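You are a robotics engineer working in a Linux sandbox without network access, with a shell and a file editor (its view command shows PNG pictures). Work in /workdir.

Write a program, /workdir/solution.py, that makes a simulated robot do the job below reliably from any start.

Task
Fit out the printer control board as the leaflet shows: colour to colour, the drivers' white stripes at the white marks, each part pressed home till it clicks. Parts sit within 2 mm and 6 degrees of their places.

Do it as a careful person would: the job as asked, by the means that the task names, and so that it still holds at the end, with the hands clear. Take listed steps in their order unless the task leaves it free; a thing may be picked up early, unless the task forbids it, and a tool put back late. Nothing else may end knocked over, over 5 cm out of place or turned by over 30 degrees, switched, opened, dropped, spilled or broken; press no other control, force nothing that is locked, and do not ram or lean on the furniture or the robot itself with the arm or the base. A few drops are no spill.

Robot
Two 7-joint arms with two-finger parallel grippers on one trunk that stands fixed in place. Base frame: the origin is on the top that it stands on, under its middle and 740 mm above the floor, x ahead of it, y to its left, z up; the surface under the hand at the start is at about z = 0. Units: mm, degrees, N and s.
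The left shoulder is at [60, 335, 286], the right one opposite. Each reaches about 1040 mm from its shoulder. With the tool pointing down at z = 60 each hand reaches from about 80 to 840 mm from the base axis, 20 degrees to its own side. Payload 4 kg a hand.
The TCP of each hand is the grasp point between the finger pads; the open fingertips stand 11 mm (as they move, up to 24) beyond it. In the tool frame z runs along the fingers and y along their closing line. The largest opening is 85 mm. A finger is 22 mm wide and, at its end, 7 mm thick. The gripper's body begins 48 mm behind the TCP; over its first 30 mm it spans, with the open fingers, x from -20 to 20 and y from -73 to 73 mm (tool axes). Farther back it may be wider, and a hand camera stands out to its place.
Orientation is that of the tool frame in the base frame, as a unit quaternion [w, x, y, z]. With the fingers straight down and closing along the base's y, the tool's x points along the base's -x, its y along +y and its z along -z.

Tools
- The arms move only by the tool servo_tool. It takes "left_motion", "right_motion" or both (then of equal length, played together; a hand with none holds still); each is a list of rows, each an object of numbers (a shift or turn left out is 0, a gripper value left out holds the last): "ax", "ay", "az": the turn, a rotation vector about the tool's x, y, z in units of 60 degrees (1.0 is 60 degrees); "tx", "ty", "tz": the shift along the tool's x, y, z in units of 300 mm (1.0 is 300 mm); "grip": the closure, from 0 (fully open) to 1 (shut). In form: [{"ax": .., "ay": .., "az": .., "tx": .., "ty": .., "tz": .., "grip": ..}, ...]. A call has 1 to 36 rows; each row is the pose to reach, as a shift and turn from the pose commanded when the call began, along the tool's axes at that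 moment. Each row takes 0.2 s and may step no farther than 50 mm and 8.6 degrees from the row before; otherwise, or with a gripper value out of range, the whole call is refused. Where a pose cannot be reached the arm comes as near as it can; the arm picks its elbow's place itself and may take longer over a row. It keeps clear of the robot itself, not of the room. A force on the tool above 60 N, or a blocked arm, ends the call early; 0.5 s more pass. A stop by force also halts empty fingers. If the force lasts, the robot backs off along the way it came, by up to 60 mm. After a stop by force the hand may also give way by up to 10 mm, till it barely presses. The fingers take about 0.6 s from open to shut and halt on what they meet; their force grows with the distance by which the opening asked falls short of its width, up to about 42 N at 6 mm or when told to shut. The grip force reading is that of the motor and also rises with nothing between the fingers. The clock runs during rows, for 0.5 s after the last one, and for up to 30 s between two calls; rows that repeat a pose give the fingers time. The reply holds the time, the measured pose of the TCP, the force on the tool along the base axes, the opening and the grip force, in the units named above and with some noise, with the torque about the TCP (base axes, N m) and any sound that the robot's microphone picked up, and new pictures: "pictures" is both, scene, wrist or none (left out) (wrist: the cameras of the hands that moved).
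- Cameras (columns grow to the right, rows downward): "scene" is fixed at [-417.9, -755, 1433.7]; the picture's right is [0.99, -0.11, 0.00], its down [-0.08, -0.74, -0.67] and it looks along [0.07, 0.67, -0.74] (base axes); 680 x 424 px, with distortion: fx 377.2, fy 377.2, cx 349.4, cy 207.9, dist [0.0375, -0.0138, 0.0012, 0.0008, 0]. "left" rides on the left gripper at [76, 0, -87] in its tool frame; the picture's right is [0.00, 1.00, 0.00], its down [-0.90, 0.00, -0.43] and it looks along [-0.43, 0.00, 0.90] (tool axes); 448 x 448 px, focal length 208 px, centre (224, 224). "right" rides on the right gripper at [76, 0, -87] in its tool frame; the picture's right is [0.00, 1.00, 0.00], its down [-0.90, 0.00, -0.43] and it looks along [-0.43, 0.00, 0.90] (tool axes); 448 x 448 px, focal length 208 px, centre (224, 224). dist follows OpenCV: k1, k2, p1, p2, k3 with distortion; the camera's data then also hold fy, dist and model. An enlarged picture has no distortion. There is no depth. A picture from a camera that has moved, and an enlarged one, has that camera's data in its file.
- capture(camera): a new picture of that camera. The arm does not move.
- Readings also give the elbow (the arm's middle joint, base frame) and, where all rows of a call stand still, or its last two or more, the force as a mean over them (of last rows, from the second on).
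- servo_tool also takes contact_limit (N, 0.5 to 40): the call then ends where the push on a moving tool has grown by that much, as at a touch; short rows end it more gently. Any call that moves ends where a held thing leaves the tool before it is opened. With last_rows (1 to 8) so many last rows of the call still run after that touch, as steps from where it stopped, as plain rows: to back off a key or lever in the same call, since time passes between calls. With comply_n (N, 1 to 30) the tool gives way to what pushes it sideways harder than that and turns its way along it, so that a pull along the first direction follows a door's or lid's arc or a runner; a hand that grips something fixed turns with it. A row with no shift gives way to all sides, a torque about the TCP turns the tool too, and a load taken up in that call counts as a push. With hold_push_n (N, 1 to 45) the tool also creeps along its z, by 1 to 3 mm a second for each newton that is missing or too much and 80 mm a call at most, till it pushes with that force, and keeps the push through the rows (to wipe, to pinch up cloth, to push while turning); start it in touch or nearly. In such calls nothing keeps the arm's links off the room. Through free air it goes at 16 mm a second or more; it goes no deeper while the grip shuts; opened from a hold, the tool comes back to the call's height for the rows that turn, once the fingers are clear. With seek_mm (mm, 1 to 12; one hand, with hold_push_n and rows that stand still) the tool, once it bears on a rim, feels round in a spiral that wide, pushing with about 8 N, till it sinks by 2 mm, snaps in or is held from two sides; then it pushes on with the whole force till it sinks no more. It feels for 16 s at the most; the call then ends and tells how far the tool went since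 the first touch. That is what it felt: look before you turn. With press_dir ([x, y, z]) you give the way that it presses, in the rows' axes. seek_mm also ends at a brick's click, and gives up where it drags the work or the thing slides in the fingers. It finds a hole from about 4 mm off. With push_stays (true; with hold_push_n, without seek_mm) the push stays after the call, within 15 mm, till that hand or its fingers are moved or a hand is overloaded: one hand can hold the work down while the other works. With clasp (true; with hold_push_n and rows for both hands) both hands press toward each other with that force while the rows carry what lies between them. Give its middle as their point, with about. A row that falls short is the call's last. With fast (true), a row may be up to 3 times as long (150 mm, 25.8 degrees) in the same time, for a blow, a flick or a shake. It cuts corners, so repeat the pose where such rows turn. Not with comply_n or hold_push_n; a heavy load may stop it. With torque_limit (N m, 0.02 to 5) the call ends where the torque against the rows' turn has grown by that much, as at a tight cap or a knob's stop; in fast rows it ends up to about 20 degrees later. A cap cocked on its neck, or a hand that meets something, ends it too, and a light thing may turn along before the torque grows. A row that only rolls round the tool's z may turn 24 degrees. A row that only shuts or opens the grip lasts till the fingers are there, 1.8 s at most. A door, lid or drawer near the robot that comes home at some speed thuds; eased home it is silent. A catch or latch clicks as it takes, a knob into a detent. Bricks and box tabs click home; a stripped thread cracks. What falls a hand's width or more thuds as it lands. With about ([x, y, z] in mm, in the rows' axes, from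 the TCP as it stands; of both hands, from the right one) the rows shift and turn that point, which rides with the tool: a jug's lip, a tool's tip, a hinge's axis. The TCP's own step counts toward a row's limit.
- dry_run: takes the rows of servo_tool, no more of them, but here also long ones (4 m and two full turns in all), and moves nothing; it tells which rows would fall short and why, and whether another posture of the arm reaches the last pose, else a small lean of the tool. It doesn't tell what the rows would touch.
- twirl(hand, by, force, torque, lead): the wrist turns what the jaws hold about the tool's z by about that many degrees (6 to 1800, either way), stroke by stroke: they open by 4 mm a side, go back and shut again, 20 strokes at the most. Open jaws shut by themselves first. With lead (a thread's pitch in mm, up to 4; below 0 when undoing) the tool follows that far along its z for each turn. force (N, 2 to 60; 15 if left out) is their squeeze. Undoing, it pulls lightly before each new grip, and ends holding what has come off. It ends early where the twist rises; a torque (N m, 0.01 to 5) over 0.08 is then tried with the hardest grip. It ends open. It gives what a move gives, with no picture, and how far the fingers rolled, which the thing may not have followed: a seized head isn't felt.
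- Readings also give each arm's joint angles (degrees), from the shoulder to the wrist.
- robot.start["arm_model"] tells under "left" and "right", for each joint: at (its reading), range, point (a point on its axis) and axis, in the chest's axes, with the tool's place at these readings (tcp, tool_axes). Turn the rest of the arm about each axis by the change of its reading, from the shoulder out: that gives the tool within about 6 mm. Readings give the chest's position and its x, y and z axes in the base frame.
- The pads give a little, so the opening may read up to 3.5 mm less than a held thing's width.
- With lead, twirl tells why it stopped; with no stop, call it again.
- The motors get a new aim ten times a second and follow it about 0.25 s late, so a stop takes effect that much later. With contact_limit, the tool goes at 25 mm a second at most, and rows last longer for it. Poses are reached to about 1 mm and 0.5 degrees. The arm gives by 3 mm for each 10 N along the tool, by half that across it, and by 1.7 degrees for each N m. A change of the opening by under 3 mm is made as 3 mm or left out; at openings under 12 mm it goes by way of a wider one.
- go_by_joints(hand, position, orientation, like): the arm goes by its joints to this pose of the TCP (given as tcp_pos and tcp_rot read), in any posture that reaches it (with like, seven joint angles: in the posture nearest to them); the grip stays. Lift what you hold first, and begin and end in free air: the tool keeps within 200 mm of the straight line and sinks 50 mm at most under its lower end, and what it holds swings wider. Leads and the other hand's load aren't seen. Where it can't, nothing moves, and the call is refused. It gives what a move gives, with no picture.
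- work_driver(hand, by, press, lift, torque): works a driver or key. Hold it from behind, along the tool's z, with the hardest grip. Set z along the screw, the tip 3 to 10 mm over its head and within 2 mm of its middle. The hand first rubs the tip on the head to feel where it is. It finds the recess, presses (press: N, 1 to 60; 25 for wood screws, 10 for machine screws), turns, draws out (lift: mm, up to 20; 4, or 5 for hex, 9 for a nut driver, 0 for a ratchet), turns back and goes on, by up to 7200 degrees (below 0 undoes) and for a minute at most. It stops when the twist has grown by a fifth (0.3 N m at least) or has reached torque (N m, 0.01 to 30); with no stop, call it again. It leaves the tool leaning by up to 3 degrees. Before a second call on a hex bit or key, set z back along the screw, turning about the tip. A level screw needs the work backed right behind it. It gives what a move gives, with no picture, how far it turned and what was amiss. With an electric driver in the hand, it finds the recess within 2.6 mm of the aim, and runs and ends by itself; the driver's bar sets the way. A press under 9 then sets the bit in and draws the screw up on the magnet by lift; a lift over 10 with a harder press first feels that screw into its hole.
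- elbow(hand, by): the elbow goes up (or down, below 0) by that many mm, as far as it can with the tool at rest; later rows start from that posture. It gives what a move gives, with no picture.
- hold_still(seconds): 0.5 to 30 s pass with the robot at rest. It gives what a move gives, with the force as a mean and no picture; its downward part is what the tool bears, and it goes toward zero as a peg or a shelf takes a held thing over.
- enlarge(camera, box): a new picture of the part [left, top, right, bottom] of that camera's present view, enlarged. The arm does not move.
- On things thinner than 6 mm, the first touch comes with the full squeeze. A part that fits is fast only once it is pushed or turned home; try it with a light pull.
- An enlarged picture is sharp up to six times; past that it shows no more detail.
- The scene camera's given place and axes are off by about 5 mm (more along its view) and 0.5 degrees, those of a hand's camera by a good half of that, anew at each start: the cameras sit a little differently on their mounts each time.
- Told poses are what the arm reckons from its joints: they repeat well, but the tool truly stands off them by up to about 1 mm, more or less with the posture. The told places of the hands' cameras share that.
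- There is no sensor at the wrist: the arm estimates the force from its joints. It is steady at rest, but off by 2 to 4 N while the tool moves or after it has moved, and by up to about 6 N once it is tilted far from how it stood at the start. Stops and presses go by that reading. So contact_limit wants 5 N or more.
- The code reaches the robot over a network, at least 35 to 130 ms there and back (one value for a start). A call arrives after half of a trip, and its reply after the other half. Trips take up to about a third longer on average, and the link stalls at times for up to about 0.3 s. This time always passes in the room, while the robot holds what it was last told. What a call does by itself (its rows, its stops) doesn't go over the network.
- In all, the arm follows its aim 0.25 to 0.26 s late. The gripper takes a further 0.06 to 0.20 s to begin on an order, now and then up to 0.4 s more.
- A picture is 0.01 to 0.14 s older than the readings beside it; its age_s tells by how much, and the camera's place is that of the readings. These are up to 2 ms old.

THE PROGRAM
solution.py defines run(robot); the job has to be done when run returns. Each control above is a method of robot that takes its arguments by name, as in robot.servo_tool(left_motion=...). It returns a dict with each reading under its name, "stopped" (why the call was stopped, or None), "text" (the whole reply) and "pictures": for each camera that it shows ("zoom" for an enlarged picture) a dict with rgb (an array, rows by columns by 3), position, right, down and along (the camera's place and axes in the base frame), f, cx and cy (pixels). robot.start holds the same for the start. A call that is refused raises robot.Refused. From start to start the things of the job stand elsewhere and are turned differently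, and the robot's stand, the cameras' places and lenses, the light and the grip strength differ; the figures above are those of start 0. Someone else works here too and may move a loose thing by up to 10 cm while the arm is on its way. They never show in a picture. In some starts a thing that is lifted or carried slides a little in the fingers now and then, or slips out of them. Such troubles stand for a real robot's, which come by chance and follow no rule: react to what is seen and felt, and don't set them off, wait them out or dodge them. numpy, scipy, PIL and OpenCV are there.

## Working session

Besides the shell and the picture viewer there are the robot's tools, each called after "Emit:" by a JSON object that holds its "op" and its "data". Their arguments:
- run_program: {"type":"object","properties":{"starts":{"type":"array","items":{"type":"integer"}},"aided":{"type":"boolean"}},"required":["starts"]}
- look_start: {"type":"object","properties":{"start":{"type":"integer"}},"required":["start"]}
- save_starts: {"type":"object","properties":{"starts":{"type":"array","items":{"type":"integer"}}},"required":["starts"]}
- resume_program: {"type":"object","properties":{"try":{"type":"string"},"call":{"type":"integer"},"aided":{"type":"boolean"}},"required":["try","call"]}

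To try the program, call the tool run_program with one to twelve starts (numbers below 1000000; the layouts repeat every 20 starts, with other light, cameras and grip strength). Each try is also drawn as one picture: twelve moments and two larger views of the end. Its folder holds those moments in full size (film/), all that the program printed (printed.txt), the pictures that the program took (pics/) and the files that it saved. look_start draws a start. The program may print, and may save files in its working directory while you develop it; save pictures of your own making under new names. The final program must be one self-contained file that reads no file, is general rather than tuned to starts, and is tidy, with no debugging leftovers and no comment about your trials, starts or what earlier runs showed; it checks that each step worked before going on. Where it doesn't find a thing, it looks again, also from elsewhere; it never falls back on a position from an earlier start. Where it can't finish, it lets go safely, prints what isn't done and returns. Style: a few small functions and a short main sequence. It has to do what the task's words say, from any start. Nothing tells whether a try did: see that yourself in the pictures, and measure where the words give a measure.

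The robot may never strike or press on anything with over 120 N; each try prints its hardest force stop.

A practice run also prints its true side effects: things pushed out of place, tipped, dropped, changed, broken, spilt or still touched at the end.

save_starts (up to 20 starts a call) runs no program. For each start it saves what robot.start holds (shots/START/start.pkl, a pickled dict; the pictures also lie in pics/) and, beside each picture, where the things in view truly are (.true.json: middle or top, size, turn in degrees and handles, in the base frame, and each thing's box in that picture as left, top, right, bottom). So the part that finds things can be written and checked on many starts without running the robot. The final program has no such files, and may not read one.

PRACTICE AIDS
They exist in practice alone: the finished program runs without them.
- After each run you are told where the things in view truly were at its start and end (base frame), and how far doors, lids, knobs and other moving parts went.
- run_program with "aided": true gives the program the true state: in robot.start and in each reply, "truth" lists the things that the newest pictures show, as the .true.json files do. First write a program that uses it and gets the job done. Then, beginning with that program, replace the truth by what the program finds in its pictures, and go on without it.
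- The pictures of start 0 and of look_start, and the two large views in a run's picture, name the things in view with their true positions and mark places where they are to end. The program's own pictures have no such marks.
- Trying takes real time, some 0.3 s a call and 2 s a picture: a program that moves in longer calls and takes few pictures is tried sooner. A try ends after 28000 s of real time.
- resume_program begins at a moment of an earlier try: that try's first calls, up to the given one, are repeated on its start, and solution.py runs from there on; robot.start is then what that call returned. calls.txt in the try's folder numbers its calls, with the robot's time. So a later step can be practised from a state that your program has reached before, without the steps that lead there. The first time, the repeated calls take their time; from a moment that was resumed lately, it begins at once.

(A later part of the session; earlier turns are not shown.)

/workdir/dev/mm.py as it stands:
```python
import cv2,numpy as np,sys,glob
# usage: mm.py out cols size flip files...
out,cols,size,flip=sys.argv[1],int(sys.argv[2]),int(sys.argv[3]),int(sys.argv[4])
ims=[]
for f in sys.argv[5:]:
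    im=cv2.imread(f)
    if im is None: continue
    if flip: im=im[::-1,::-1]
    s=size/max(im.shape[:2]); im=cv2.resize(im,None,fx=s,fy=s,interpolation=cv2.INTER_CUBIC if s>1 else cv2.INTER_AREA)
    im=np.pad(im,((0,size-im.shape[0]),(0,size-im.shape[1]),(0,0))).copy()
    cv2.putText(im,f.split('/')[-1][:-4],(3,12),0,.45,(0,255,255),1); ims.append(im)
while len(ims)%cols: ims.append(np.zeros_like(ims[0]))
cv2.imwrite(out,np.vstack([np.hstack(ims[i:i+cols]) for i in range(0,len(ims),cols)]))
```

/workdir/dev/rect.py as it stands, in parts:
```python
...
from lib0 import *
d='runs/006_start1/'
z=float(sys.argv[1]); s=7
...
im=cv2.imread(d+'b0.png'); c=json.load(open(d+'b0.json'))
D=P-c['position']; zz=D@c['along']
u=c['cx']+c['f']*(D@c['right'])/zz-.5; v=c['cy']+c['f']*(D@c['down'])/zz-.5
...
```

View /workdir/dev/m.png

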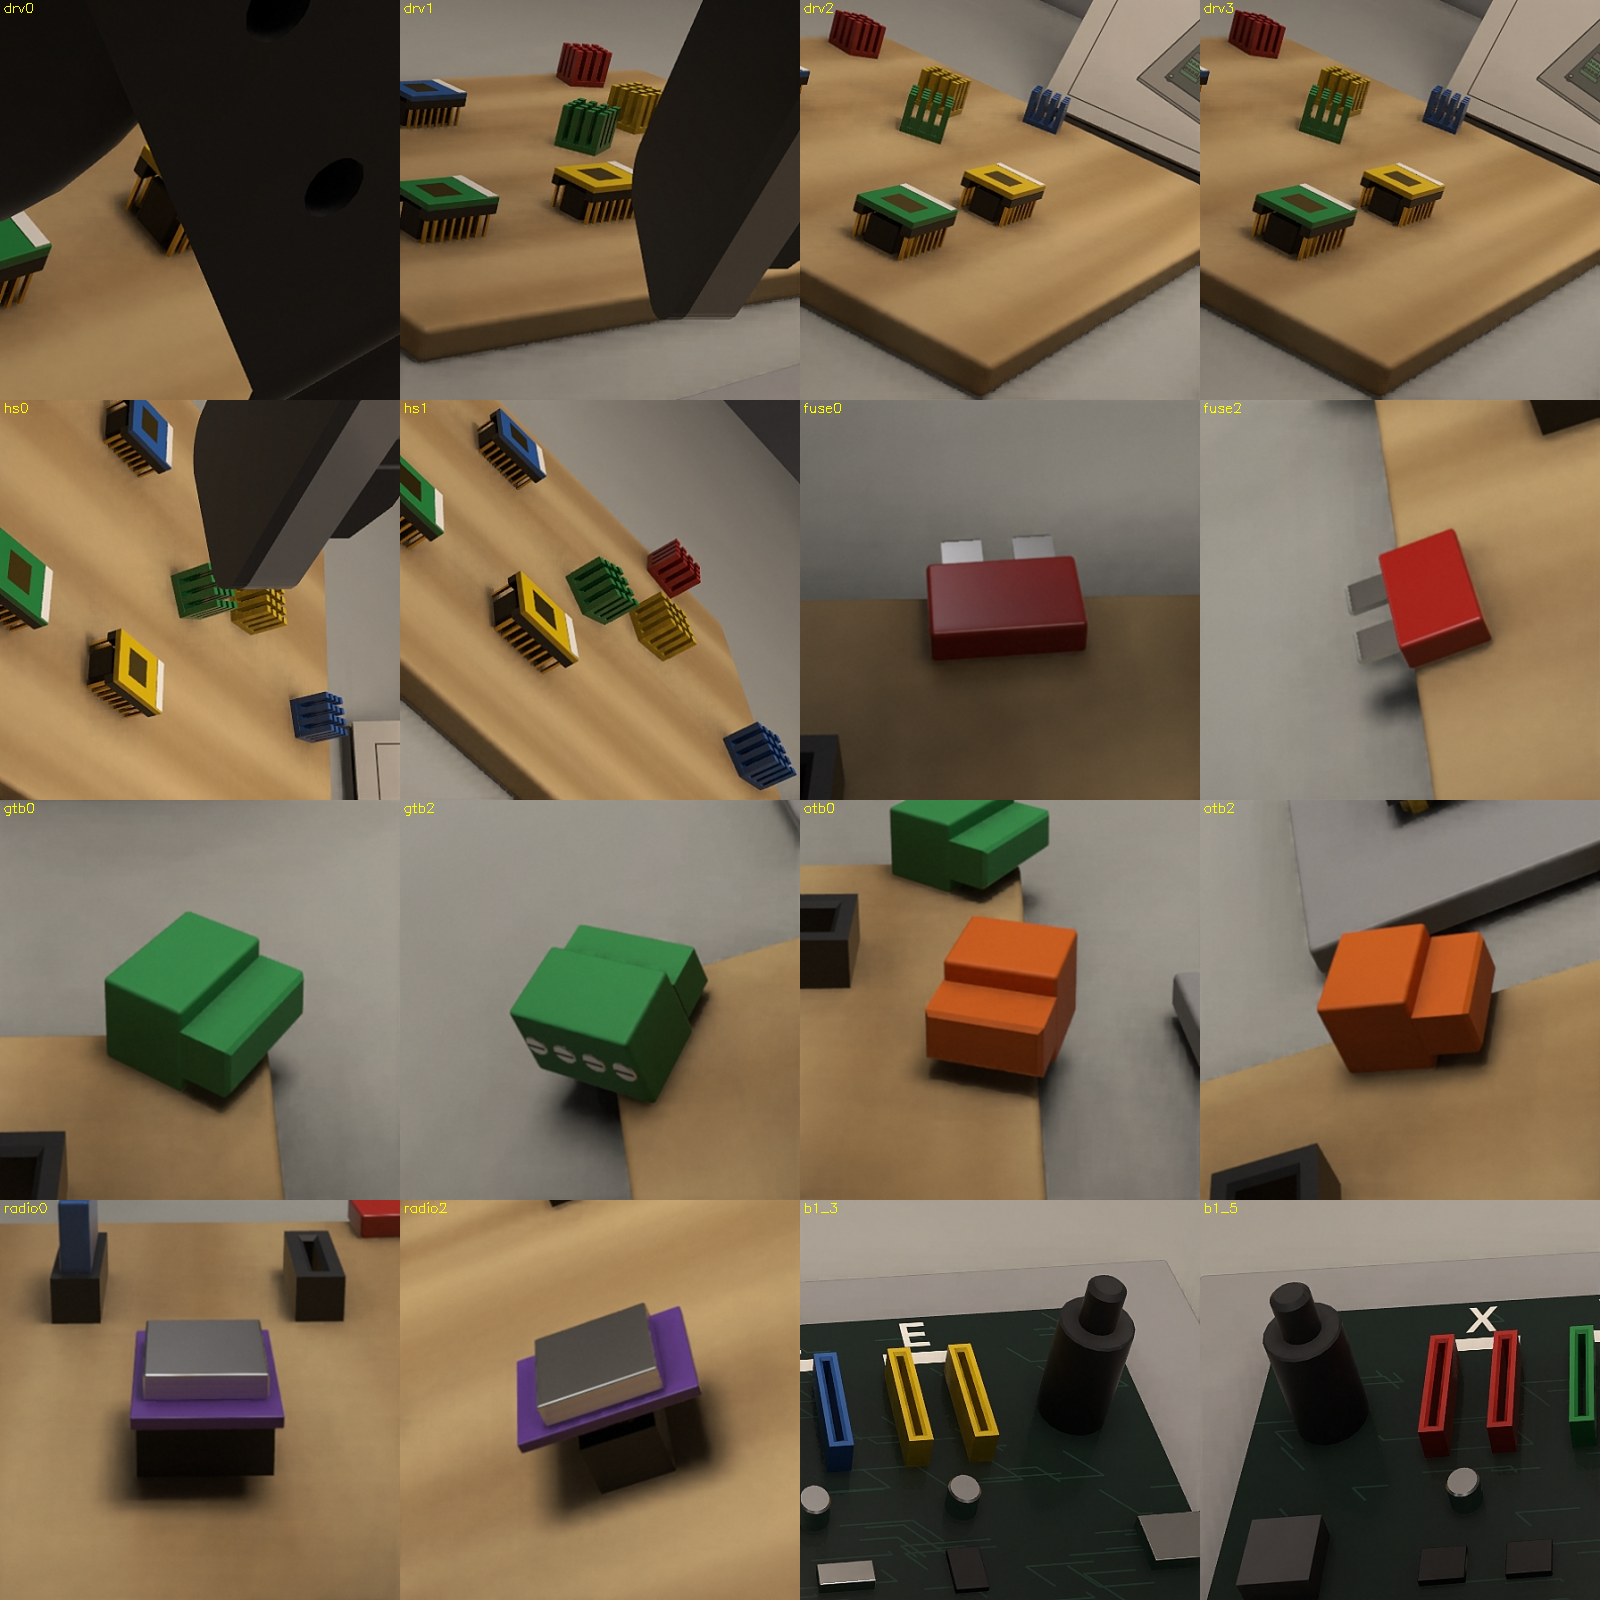

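View /workdir/dev/m2.png

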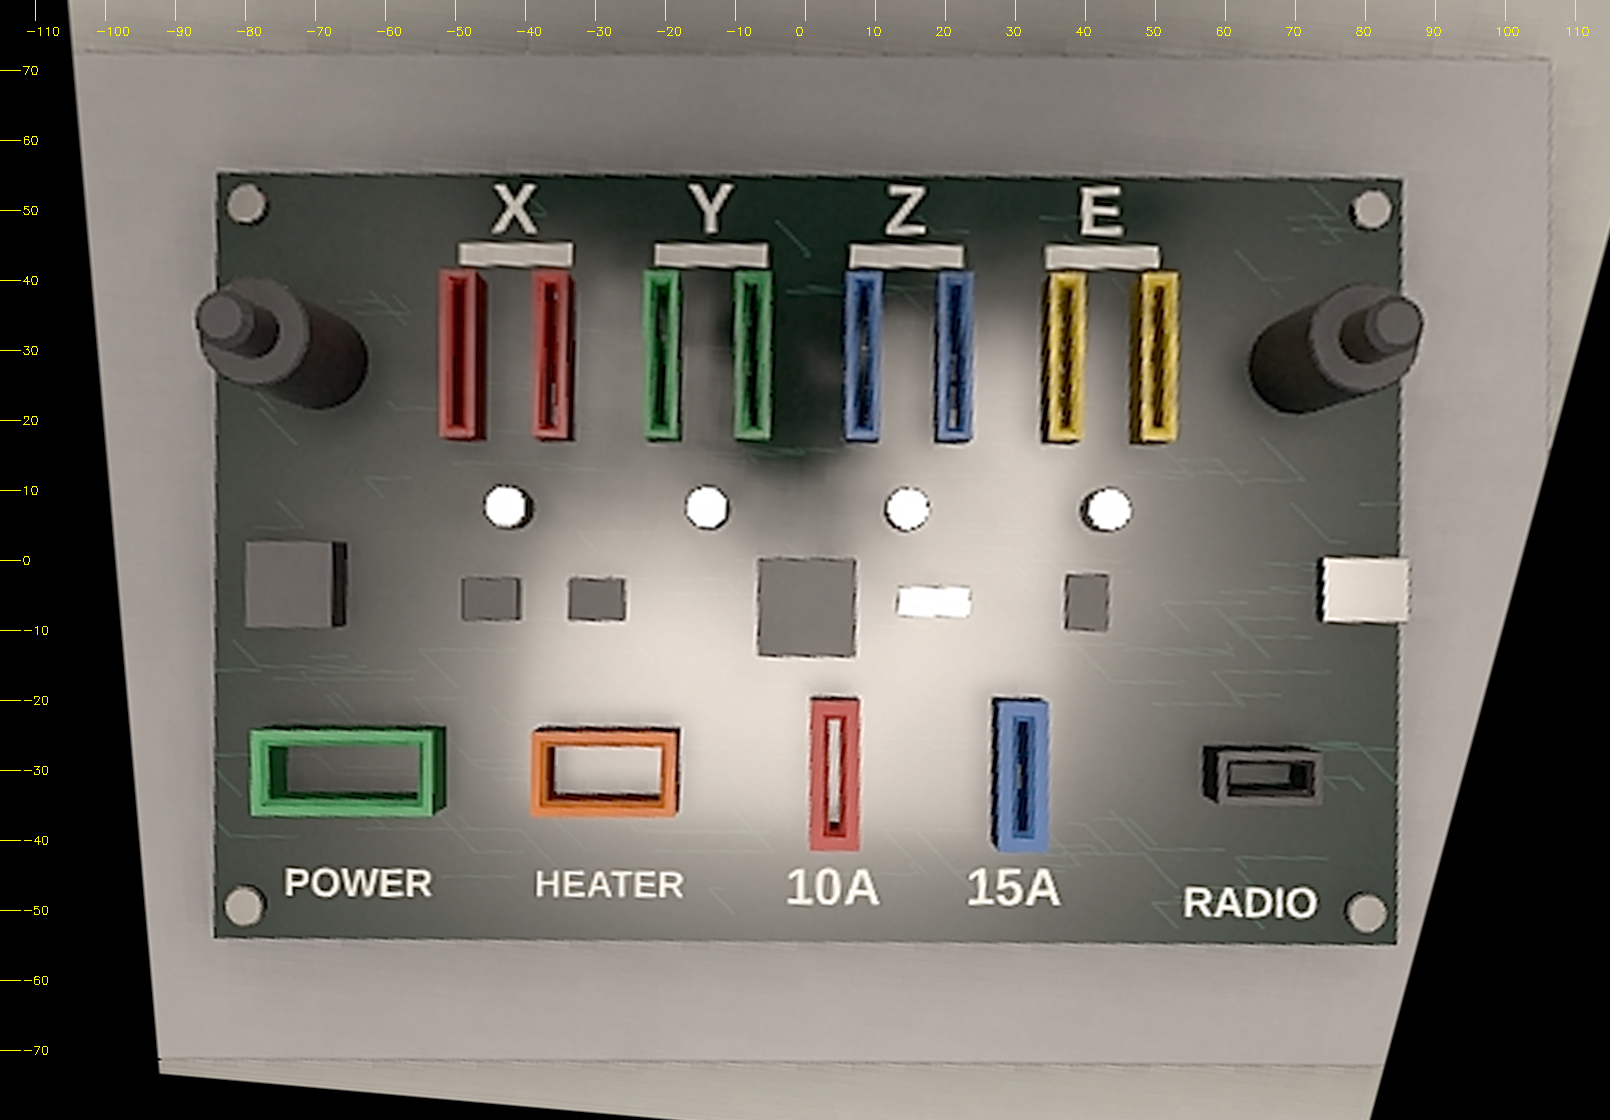

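```bash
mkdir -p /workdir/src; cd /workdir; cat > src/a_geom.py <<'E'
import itertools

import cv2
import numpy as np
from scipy.optimize import least_squares
from scipy.spatial.transform import Rotation


# ---------------------------------------------------------------- poses (4 x 4 matrices, mm and degrees)

def pose(at=(0, 0, 0), turn=(0, 0, 0)):
    """A pose from a place and a rotation vector."""
    T = np.eye(4)
    T[:3, :3] = cv2.Rodrigues(np.radians(np.array(turn, float)))[0]
    T[:3, 3] = at
    return T


def turn_of(T):
    return Rotation.from_matrix(T[:3, :3]).as_rotvec(degrees=True)


def inv(T):
    out = np.eye(4)
    out[:3, :3] = T[:3, :3].T
    out[:3, 3] = -T[:3, :3].T @ T[:3, 3]
    return out


def apply(T, points):
    return np.asarray(points, float) @ T[:3, :3].T + T[:3, 3]


def shifted(T, by):
    return pose(by) @ T


def gap(A, B):
    """Distance and angle between two poses."""
    return np.linalg.norm(A[:3, 3] - B[:3, 3]), np.linalg.norm(turn_of(inv(A) @ B))


def wrap(angle):
    return (angle + 180) % 360 - 180


def unit(v):
    return v / np.maximum(np.linalg.norm(v, axis=-1, keepdims=True), 1e-9)

E
cat > dev/edge0.py <<'E'
class Shape:
    """A body as boxes, with points along the edges that a camera can see of it."""

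    def __init__(self, spacing=1.0):
        self.spacing = spacing
        self.boxes, self.faces, self.edges = np.zeros((0, 2, 3)), [], np.zeros((0, 13))

    def line(self, a, b, n1, n2, radius=0.0, count=None):
        length = np.linalg.norm(b - a)
        count = count or int(np.clip(round(length / self.spacing), 1, 40))
        s = (np.arange(count)[:, None] + 1) / (count + 1)
        rest = np.r_[(b - a) / length, n1, n2, radius]
        self.edges = np.vstack([self.edges, np.c_[a + s * (b - a), np.tile(rest, (count, 1))]])

    def box(self, x, y, z, size, paint=None, radius=0.0, edges="all"):
        """A box with its middle at x, y, from z upward; edges: 'all', 'upper', 'top' or None."""
        half = np.array(size, float) / 2
        mid = np.array([x, y, z + half[2]])
        self.boxes = np.concatenate([self.boxes, [[mid - half, mid + half]]])
        E = np.eye(3)
        for i, j, k in ((0, 1, 2), (1, 2, 0), (2, 0, 1)):
            for sj, sk in itertools.product((-1, 1), repeat=2):
                n1, n2 = sj * E[j], sk * E[k]
                level = (n1 + n2)[2]
                if edges and level >= {"all": -1, "upper": 0, "top": 1}[edges]:
                    at = mid + (n1 + n2) * (half - radius)
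                    self.line(at - E[i] * (half - radius), at + E[i] * (half - radius), n1, n2, radius)
        return self

    def patch(self, mid, size, normal=(0, 0, 1), paint=None):
        """A rectangle drawn on a face."""
        mid, normal = np.array(mid, float), np.array(normal, float)
        u, v = (np.eye(3)[i] * size[k] / 2 for k, i in enumerate(np.flatnonzero(normal == 0)))
        corners = [mid - u - v, mid + u - v, mid + u + v, mid - u + v]
        for a, b in zip(corners, corners[1:] + corners[:1]):
            self.line(a, b, normal, normal)
        return self

    def circle(self, x, y, z, r, count=16):
        a = np.arange(count) * 2 * np.pi / count
        out, up = np.c_[np.cos(a), np.sin(a), 0 * a], np.tile([0, 0, 1.0], (count, 1))
        self.edges = np.vstack([self.edges, np.c_[out * r + [x, y, z], np.cross(up, out), up, up, 0 * a]])
        return self


def hidden(points, eye, boxes, slack=0.1):
    """Which points are hidden from the eye by any of the boxes (all in the boxes' frame)?"""
    if not len(boxes) or not len(points):
        return np.zeros(len(points), bool)
    ray = eye - points
    ray = np.where(np.abs(ray) < 1e-6, 1e-6, ray)[:, None]
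    a, b = (boxes[:, 0] + slack - points[:, None]) / ray, (boxes[:, 1] - slack - points[:, None]) / ray
    near, far = np.minimum(a, b).max(2), np.maximum(a, b).min(2)
    return ((near < far) & (far > 0) & (near < 1)).any(1)


class View:
    def __init__(self, picture, mount_error=np.eye(4)):
        self.rgb = np.asarray(picture["rgb"])
        self.told = np.eye(4)
        self.told[:3] = np.array([picture[k] for k in ("right", "down", "along", "position")], float).T
        self.told[:3, :3] = Rotation.from_matrix(self.told[:3, :3]).as_matrix()
        self.T = self.told @ mount_error
        self.f, self.c = picture["f"], np.array([picture["cx"], picture["cy"]]) - 0.5
        self.soft = cv2.GaussianBlur(self.rgb.astype(np.float32), (0, 0), 0.8)
        self.blockers = []

    def project(self, points):
        p = apply(inv(self.T), points)
        return self.c + self.f * p[..., :2] / np.maximum(p[..., 2:], 1)

    def inside(self, uv, margin=0):
        return ((uv >= margin) & (uv <= np.array(self.rgb.shape[1::-1]) - 1 - margin)).all(-1)

    def sample(self, image, uv):
        uv = uv.astype(np.float32)
        return cv2.remap(image, uv[..., 0], uv[..., 1], cv2.INTER_LINEAR, borderMode=cv2.BORDER_REPLICATE)

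    def outline(self, shape, T, others=()):
        """The edge points of a shape that show in this view: body points, pixels, pixel normals, indices."""
        eye = apply(inv(T), self.T[:3, 3])
        p, t, n1, n2, r = np.split(shape.edges, [3, 6, 9, 12], axis=1)
        ray = unit(eye - p)
        f1, f2 = (ray * n1).sum(1), (ray * n2).sum(1)
        side = unit(np.cross(ray, t))
        side *= np.sign((side * (n1 + n2)).sum(1))[:, None]
        p = p + r * np.where((np.minimum(f1, f2) > 0)[:, None], unit(n1 + n2), side)
        uv = self.project(apply(T, p))
        keep = np.flatnonzero((np.maximum(f1, f2) > 0.05) & self.inside(uv, 4))
        corner = shape.edges[keep, :3] + (r * (n1 + n2))[keep]
        keep = keep[~hidden(corner, eye, shape.boxes)]
        for boxes, B in list(others) + self.blockers:
            keep = keep[~hidden(apply(inv(B) @ T, p[keep]), apply(inv(B), self.T[:3, 3]), boxes)]
        along = self.project(apply(T, p[keep] + 0.1 * t[keep])) - uv[keep]
        return p[keep], uv[keep], unit(along)[:, ::-1] * [1, -1], keep

    def edge_strength(self, uv, normal, reach):
        """The colour step across each edge point, at every half pixel within reach."""
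        s = np.arange(-2 * reach - 1, 2 * reach + 2) / 2
        line = uv[:, None] + s[:, None] * normal[:, None]
        along = normal[:, None, ::-1] * [1.2, -1.2]
        colour = (self.sample(self.soft, line) + self.sample(self.soft, line + along) + self.sample(self.soft, line - along)) / 3
        return s[1:-1], np.linalg.norm(colour[:, 2:] - colour[:, :-2], axis=2)

    def find_edges(self, uv, normal, reach):
        """For each edge point, how far along its normal the picture has an edge, and a weight."""
        s, g = self.edge_strength(uv, normal, reach + 1)
        peak = (g[:, 1:-1] >= g[:, :-2]) & (g[:, 1:-1] >= g[:, 2:])
        k = 1 + np.argmax(peak * np.sqrt(g[:, 1:-1]) * np.exp(-0.5 * (s[1:-1] / reach) ** 2), axis=1)
        a, b, c = (g[np.arange(len(k)), k + d] for d in (-1, 0, 1))
        offset = s[k] + np.clip(0.25 * (a - c) / np.minimum(a - 2 * b + c, -1e-3), -0.25, 0.25)
        return offset, peak.any(1) * np.clip((b - 2.5) / 10, 0, 1)
E
cat > dev/geo_board.py <<'E'
exec(open('src/a_geom.py').read()); exec(open('dev/edge0.py').read())
import json,glob
def load(n):
    p=json.load(open(n+'.json')); p['rgb']=cv2.imread(n+'.png')[:,:,::-1].copy(); v=View(p); v.p=p; return v
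P=dict(pz=14.6,dh=7.5,dw=4.6,dl=23.2,dx=6.35,dy=28,diw=3.0,dil=21.6,
 th=8,tw=12,tl1=25.5,tl2=20.3,tiw=9.4,til1=22.9,til2=17.7,ty=-30,tx1=-64,tx2=-28,
 fh=8,fw=6.6,fl=21,fiw=3,fil=17.4,fx1=4,fx2=30,fy=-30,rh=7,rw=7,rl=14,riw=5,ril=12,rx=64,ry=-30,
 postx=70,posty=28,postr=7,postz=41,pegr=3,pegz=51,mw=16,mh=3.2,my=43,capy=8,capz=21,capr=3,
 sx=80,sy=50,sz=16,sr=2.7,ix=-71,iy=-3,iw=12,il=12,ih=6,ux=79,uy=-4,uw=12,ul=9,uh=4,cx=0,cy=-6.5,cw=14,ch=1.5)
def build(P):
    g=type('g',(),P); s=Shape(); s.line0=s.line
    s.line=lambda a,b,n1,n2,radius=0.,count=None: s.line0(a,b,n1,n2,radius,8)
    z=g.pz
    s.box(0,0,z-1.6,(170,110,1.6),edges='top')
    def sock(x,y,w,l,h,iw,il): s.box(x,y,z,(w,l,h),edges='upper'); s.patch((x,y,z+h),(iw,il))
    for x in (-42,-14,14,42):
        for d in (-1,1): sock(x+d*g.dx,g.dy,g.dw,g.dl,g.dh,g.diw,g.dil)
        s.patch((x,g.my,z),(g.mw,g.mh)); s.circle(x,g.capy,g.capz,g.capr)
    sock(g.tx1,g.ty,g.tl1,g.tw,g.th,g.til1,g.tiw); sock(g.tx2,g.ty,g.tl2,g.tw,g.th,g.til2,g.tiw)
    for x in (g.fx1,g.fx2): sock(x,g.fy,g.fw,g.fl,g.fh,g.fiw,g.fil)
    sock(g.rx,g.ry,g.rl,g.rw,g.rh,g.ril,g.riw)
    for d in (-1,1):
        s.box(d*g.postx,g.posty,z,(9.5,9.5,g.postz-z),edges=None); s.circle(d*g.postx,g.posty,g.postz,g.postr); s.circle(d*g.postx,g.posty,g.pegz,g.pegr)
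        for e in (-1,1): s.circle(d*g.sx,e*g.sy,g.sz,g.sr)
    s.box(g.ix,g.iy,z,(g.iw,g.il,g.ih),edges='upper'); s.box(g.ux,g.uy,z,(g.uw,g.ul,g.uh),edges='top'); s.box(g.cx,g.cy,z,(g.cw,g.cw,g.ch),edges='top')
    return s
def draw(v,s,T,name,k=2):
    p,uv,n,i=v.outline(s,T); im=cv2.resize((255*(v.rgb/255)**.7).astype('u1'),None,fx=k,fy=k,interpolation=cv2.INTER_CUBIC)
    for q in uv: cv2.circle(im,tuple(int(round(a*16)) for a in (q+.5)*k-.5),14,(255,0,255),-1,cv2.LINE_AA,4)
    cv2.imwrite(name,im[:,:,::-1])
def shift_search(v,s,T,R):
    p,uv,n,i=v.outline(s,T); gx=cv2.Sobel(v.soft,-1,1,0)/4; gy=cv2.Sobel(v.soft,-1,0,1)/4
    d=np.array([(a,b) for a in range(-R,R+1) for b in range(-R,R+1)],float)
    q=uv[None]+d[:,None]
    g=np.linalg.norm(v.sample(gx,q)*n[None,:,:1]+v.sample(gy,q)*n[None,:,1:],axis=2)
    return d[np.argmax(np.minimum(g,40).sum(1))]
if __name__=='__main__':
    d='runs/006_start1/'
    groups=[[load(n[:-4]) for n in sorted(glob.glob(d+f'b{k}*.png'))] for k in range(10)]
    s=build(P); B=pose((302,-173,0),(0,0,-85))
    Ts=[]
    for g in groups:
        v=g[0]; sh=shift_search(v,s,B,10); dist=np.linalg.norm(v.T[:3,3]-B[:3,3])
        Ts.append(shifted(B,v.T[:3,:2]@sh*dist/v.f)); print(sh)
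    keys=[k for k in P if k!='pz']
    for it,(reach,free) in enumerate([(3,0),(2,0),(4,0),(4,1),(3,1),(3,1),(2,1),(2,1)]):
        s=build(P); obs=[]
        for k,g in enumerate(groups):
            for v in (g if it>1 else g[:1]):
                p,uv,n,i=v.outline(s,Ts[k]); off,w=v.find_edges(uv,n,reach if v.f>1000 or it<2 else 2)
                obs.append((k,v,i,uv+off[:,None]*n,n,w))
        x0=np.array([P[k] for k in keys],float)
        def res(x):
            e=(build({**P,**dict(zip(keys,x0+x[60:]))}) if free and x[60:].any() else s).edges
            r=[w*((v.project(apply(Ts[k]@pose(x[6*k:6*k+3],x[6*k+3:6*k+6]),e[i,:3]))-q)*n).sum(1) for k,v,i,q,n,w in obs]
            return np.concatenate(r+[x*.2])
        o=least_squares(res,np.zeros(60+free*len(keys)),loss='cauchy',f_scale=.5,max_nfev=8,diff_step=None)
        x=o.x; Ts=[T@pose(x[6*k:6*k+3],x[6*k+3:6*k+6]) for k,T in enumerate(Ts)]
        if free: P.update(zip(keys,x0+x[60:]))
        print(it,np.median(np.abs(o.fun)))
    print({k:round(float(v),2) for k,v in P.items()})
    for T in Ts: print(np.round(T[:3,3],2),np.round(turn_of(T),2))
    def he(x):
        X=pose(x[:3],x[3:6]); W=B@pose(x[6:9],x[9:12]); r=[]
        for g,T in zip(groups,Ts):
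            D=inv(W)@g[0].T@X@inv(g[0].T)@T; r+=list(D[:3,3])+list(turn_of(D)*3)
        return np.array(r)
    o=least_squares(he,np.zeros(12)); print(np.round(o.x,2)); print(np.round(o.fun.reshape(-1,6),2))
    s=build(P)
    for j,(k,m) in enumerate(((1,1),(1,3),(1,4),(3,2))): draw(groups[k][m],s,Ts[k],f'dev/o{j}.png')
E
time python3 dev/geo_board.py; python3 dev/mm.py dev/m.png 2 800 1 dev/o?.png
```

```text
[-1.  0.]
[0. 1.]
[-2.  1.]
[-1.  2.]
[-1.  2.]
[-1.  3.]
[-1.  1.]
[0. 0.]
[1. 1.]
[1. 2.]
0 0.6086275796717978
1 0.4833408463412189
2 0.6145657855447638
3 0.19701936086211694
4 0.157754723751138
5 0.1518694961290517
6 0.1468098418744908
7 0.14667997671380226
{'pz': 14.6, 'dh': 8.41, 'dw': 4.68, 'dl': 22.89, 'dx': 6.35, 'dy': 28.03, 'diw': 2.71, 'dil': 20.93, 'th': 8.42, 'tw': 11.69, 'tl1': 25.02, 'tl2': 19.93, 'tiw': 9.14, 'til1': 22.48, 'til2': 17.39, 'ty': -30.01, 'tx1': -64.02, 'tx2': -27.99, 'fh': 8.43, 'fw': 6.89, 'fl': 20.7, 'fiw': 3.12, 'fil': 16.93, 'fx1': 4.02, 'fx2': 30.02, 'fy': -29.99, 'rh': 8.43, 'rw': 7.28, 'rl': 14.29, 'riw': 5.13, 'ril': 12.13, 'rx': 64.01, 'ry': -29.97, 'postx': 70.01, 'posty': 28.05, 'postr': 6.61, 'postz': 40.54, 'pegr': 2.5, 'pegz': 50.55, 'mw': 16.08, 'mh': 3.11, 'my': 43.47, 'capy': 7.02, 'capz': 21.01, 'capr': 2.65, 'sx': 80.03, 'sy': 50.04, 'sz': 16.51, 'sr': 2.51, 'ix': -71.28, 'iy': -3.99, 'iw': 13.42, 'il': 11.93, 'ih': 6.79, 'ux': 78.98, 'uy': -3.96, 'uw': 11.93, 'ul': 8.88, 'uh': 3.26, 'cx': -0.05, 'cy': -7.01, 'cw': 14.0, 'ch': 1.26}
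[ 302.31 -173.29   -0.5 ] [  0.11  -0.4  -85.32]
[ 3.0274e+02 -1.7319e+02 -1.9000e-01] [  0.09  -0.4  -85.43]
[ 301.39 -173.9    -0.7 ] [ -0.22  -0.15 -85.32]
[ 301.75 -174.2    -0.32] [ -0.33  -0.13 -85.42]
[ 301.65 -173.98   -0.44] [ -0.35  -0.25 -85.36]
[ 301.32 -174.01   -0.48] [-3.900e-01 -7.000e-02 -8.536e+01]
[ 302.27 -173.66   -0.31] [-6.000e-02 -3.800e-01 -8.534e+01]
[ 302.25 -172.84   -0.51] [  0.37  -0.11 -85.32]
[ 301.38 -172.79   -0.51] [  0.17   0.21 -85.32]
[ 300.85 -172.69   -0.42] [  0.17   0.37 -85.41]
[-0.47  0.76 -0.65  0.29  0.13  0.11  0.24 -0.4   0.32  0.02 -0.01 -0.39]
[[-0.12  0.05  0.04  0.07 -0.02  0.03]
 [-0.21  0.14 -0.05  0.02 -0.02 -0.04]
 [ 0.17 -0.45 -0.06 -0.35  0.31  0.  ]
 [-0.09  0.12 -0.21 -0.04  0.04  0.09]
 [ 0.03  0.02  0.09  0.13 -0.22  0.  ]
 [ 0.13 -0.07  0.01  0.03 -0.19  0.  ]
 [-0.05  0.07  0.12  0.03  0.03  0.01]
 [ 0.04  0.13  0.06  0.01  0.04 -0.03]
 [-0.02  0.1   0.14  0.22 -0.13 -0.02]
 [ 0.1  -0.11 -0.14 -0.12  0.16 -0.04]]
real	0m46.307s
user	0m57.303s
sys	0m0.797s
```

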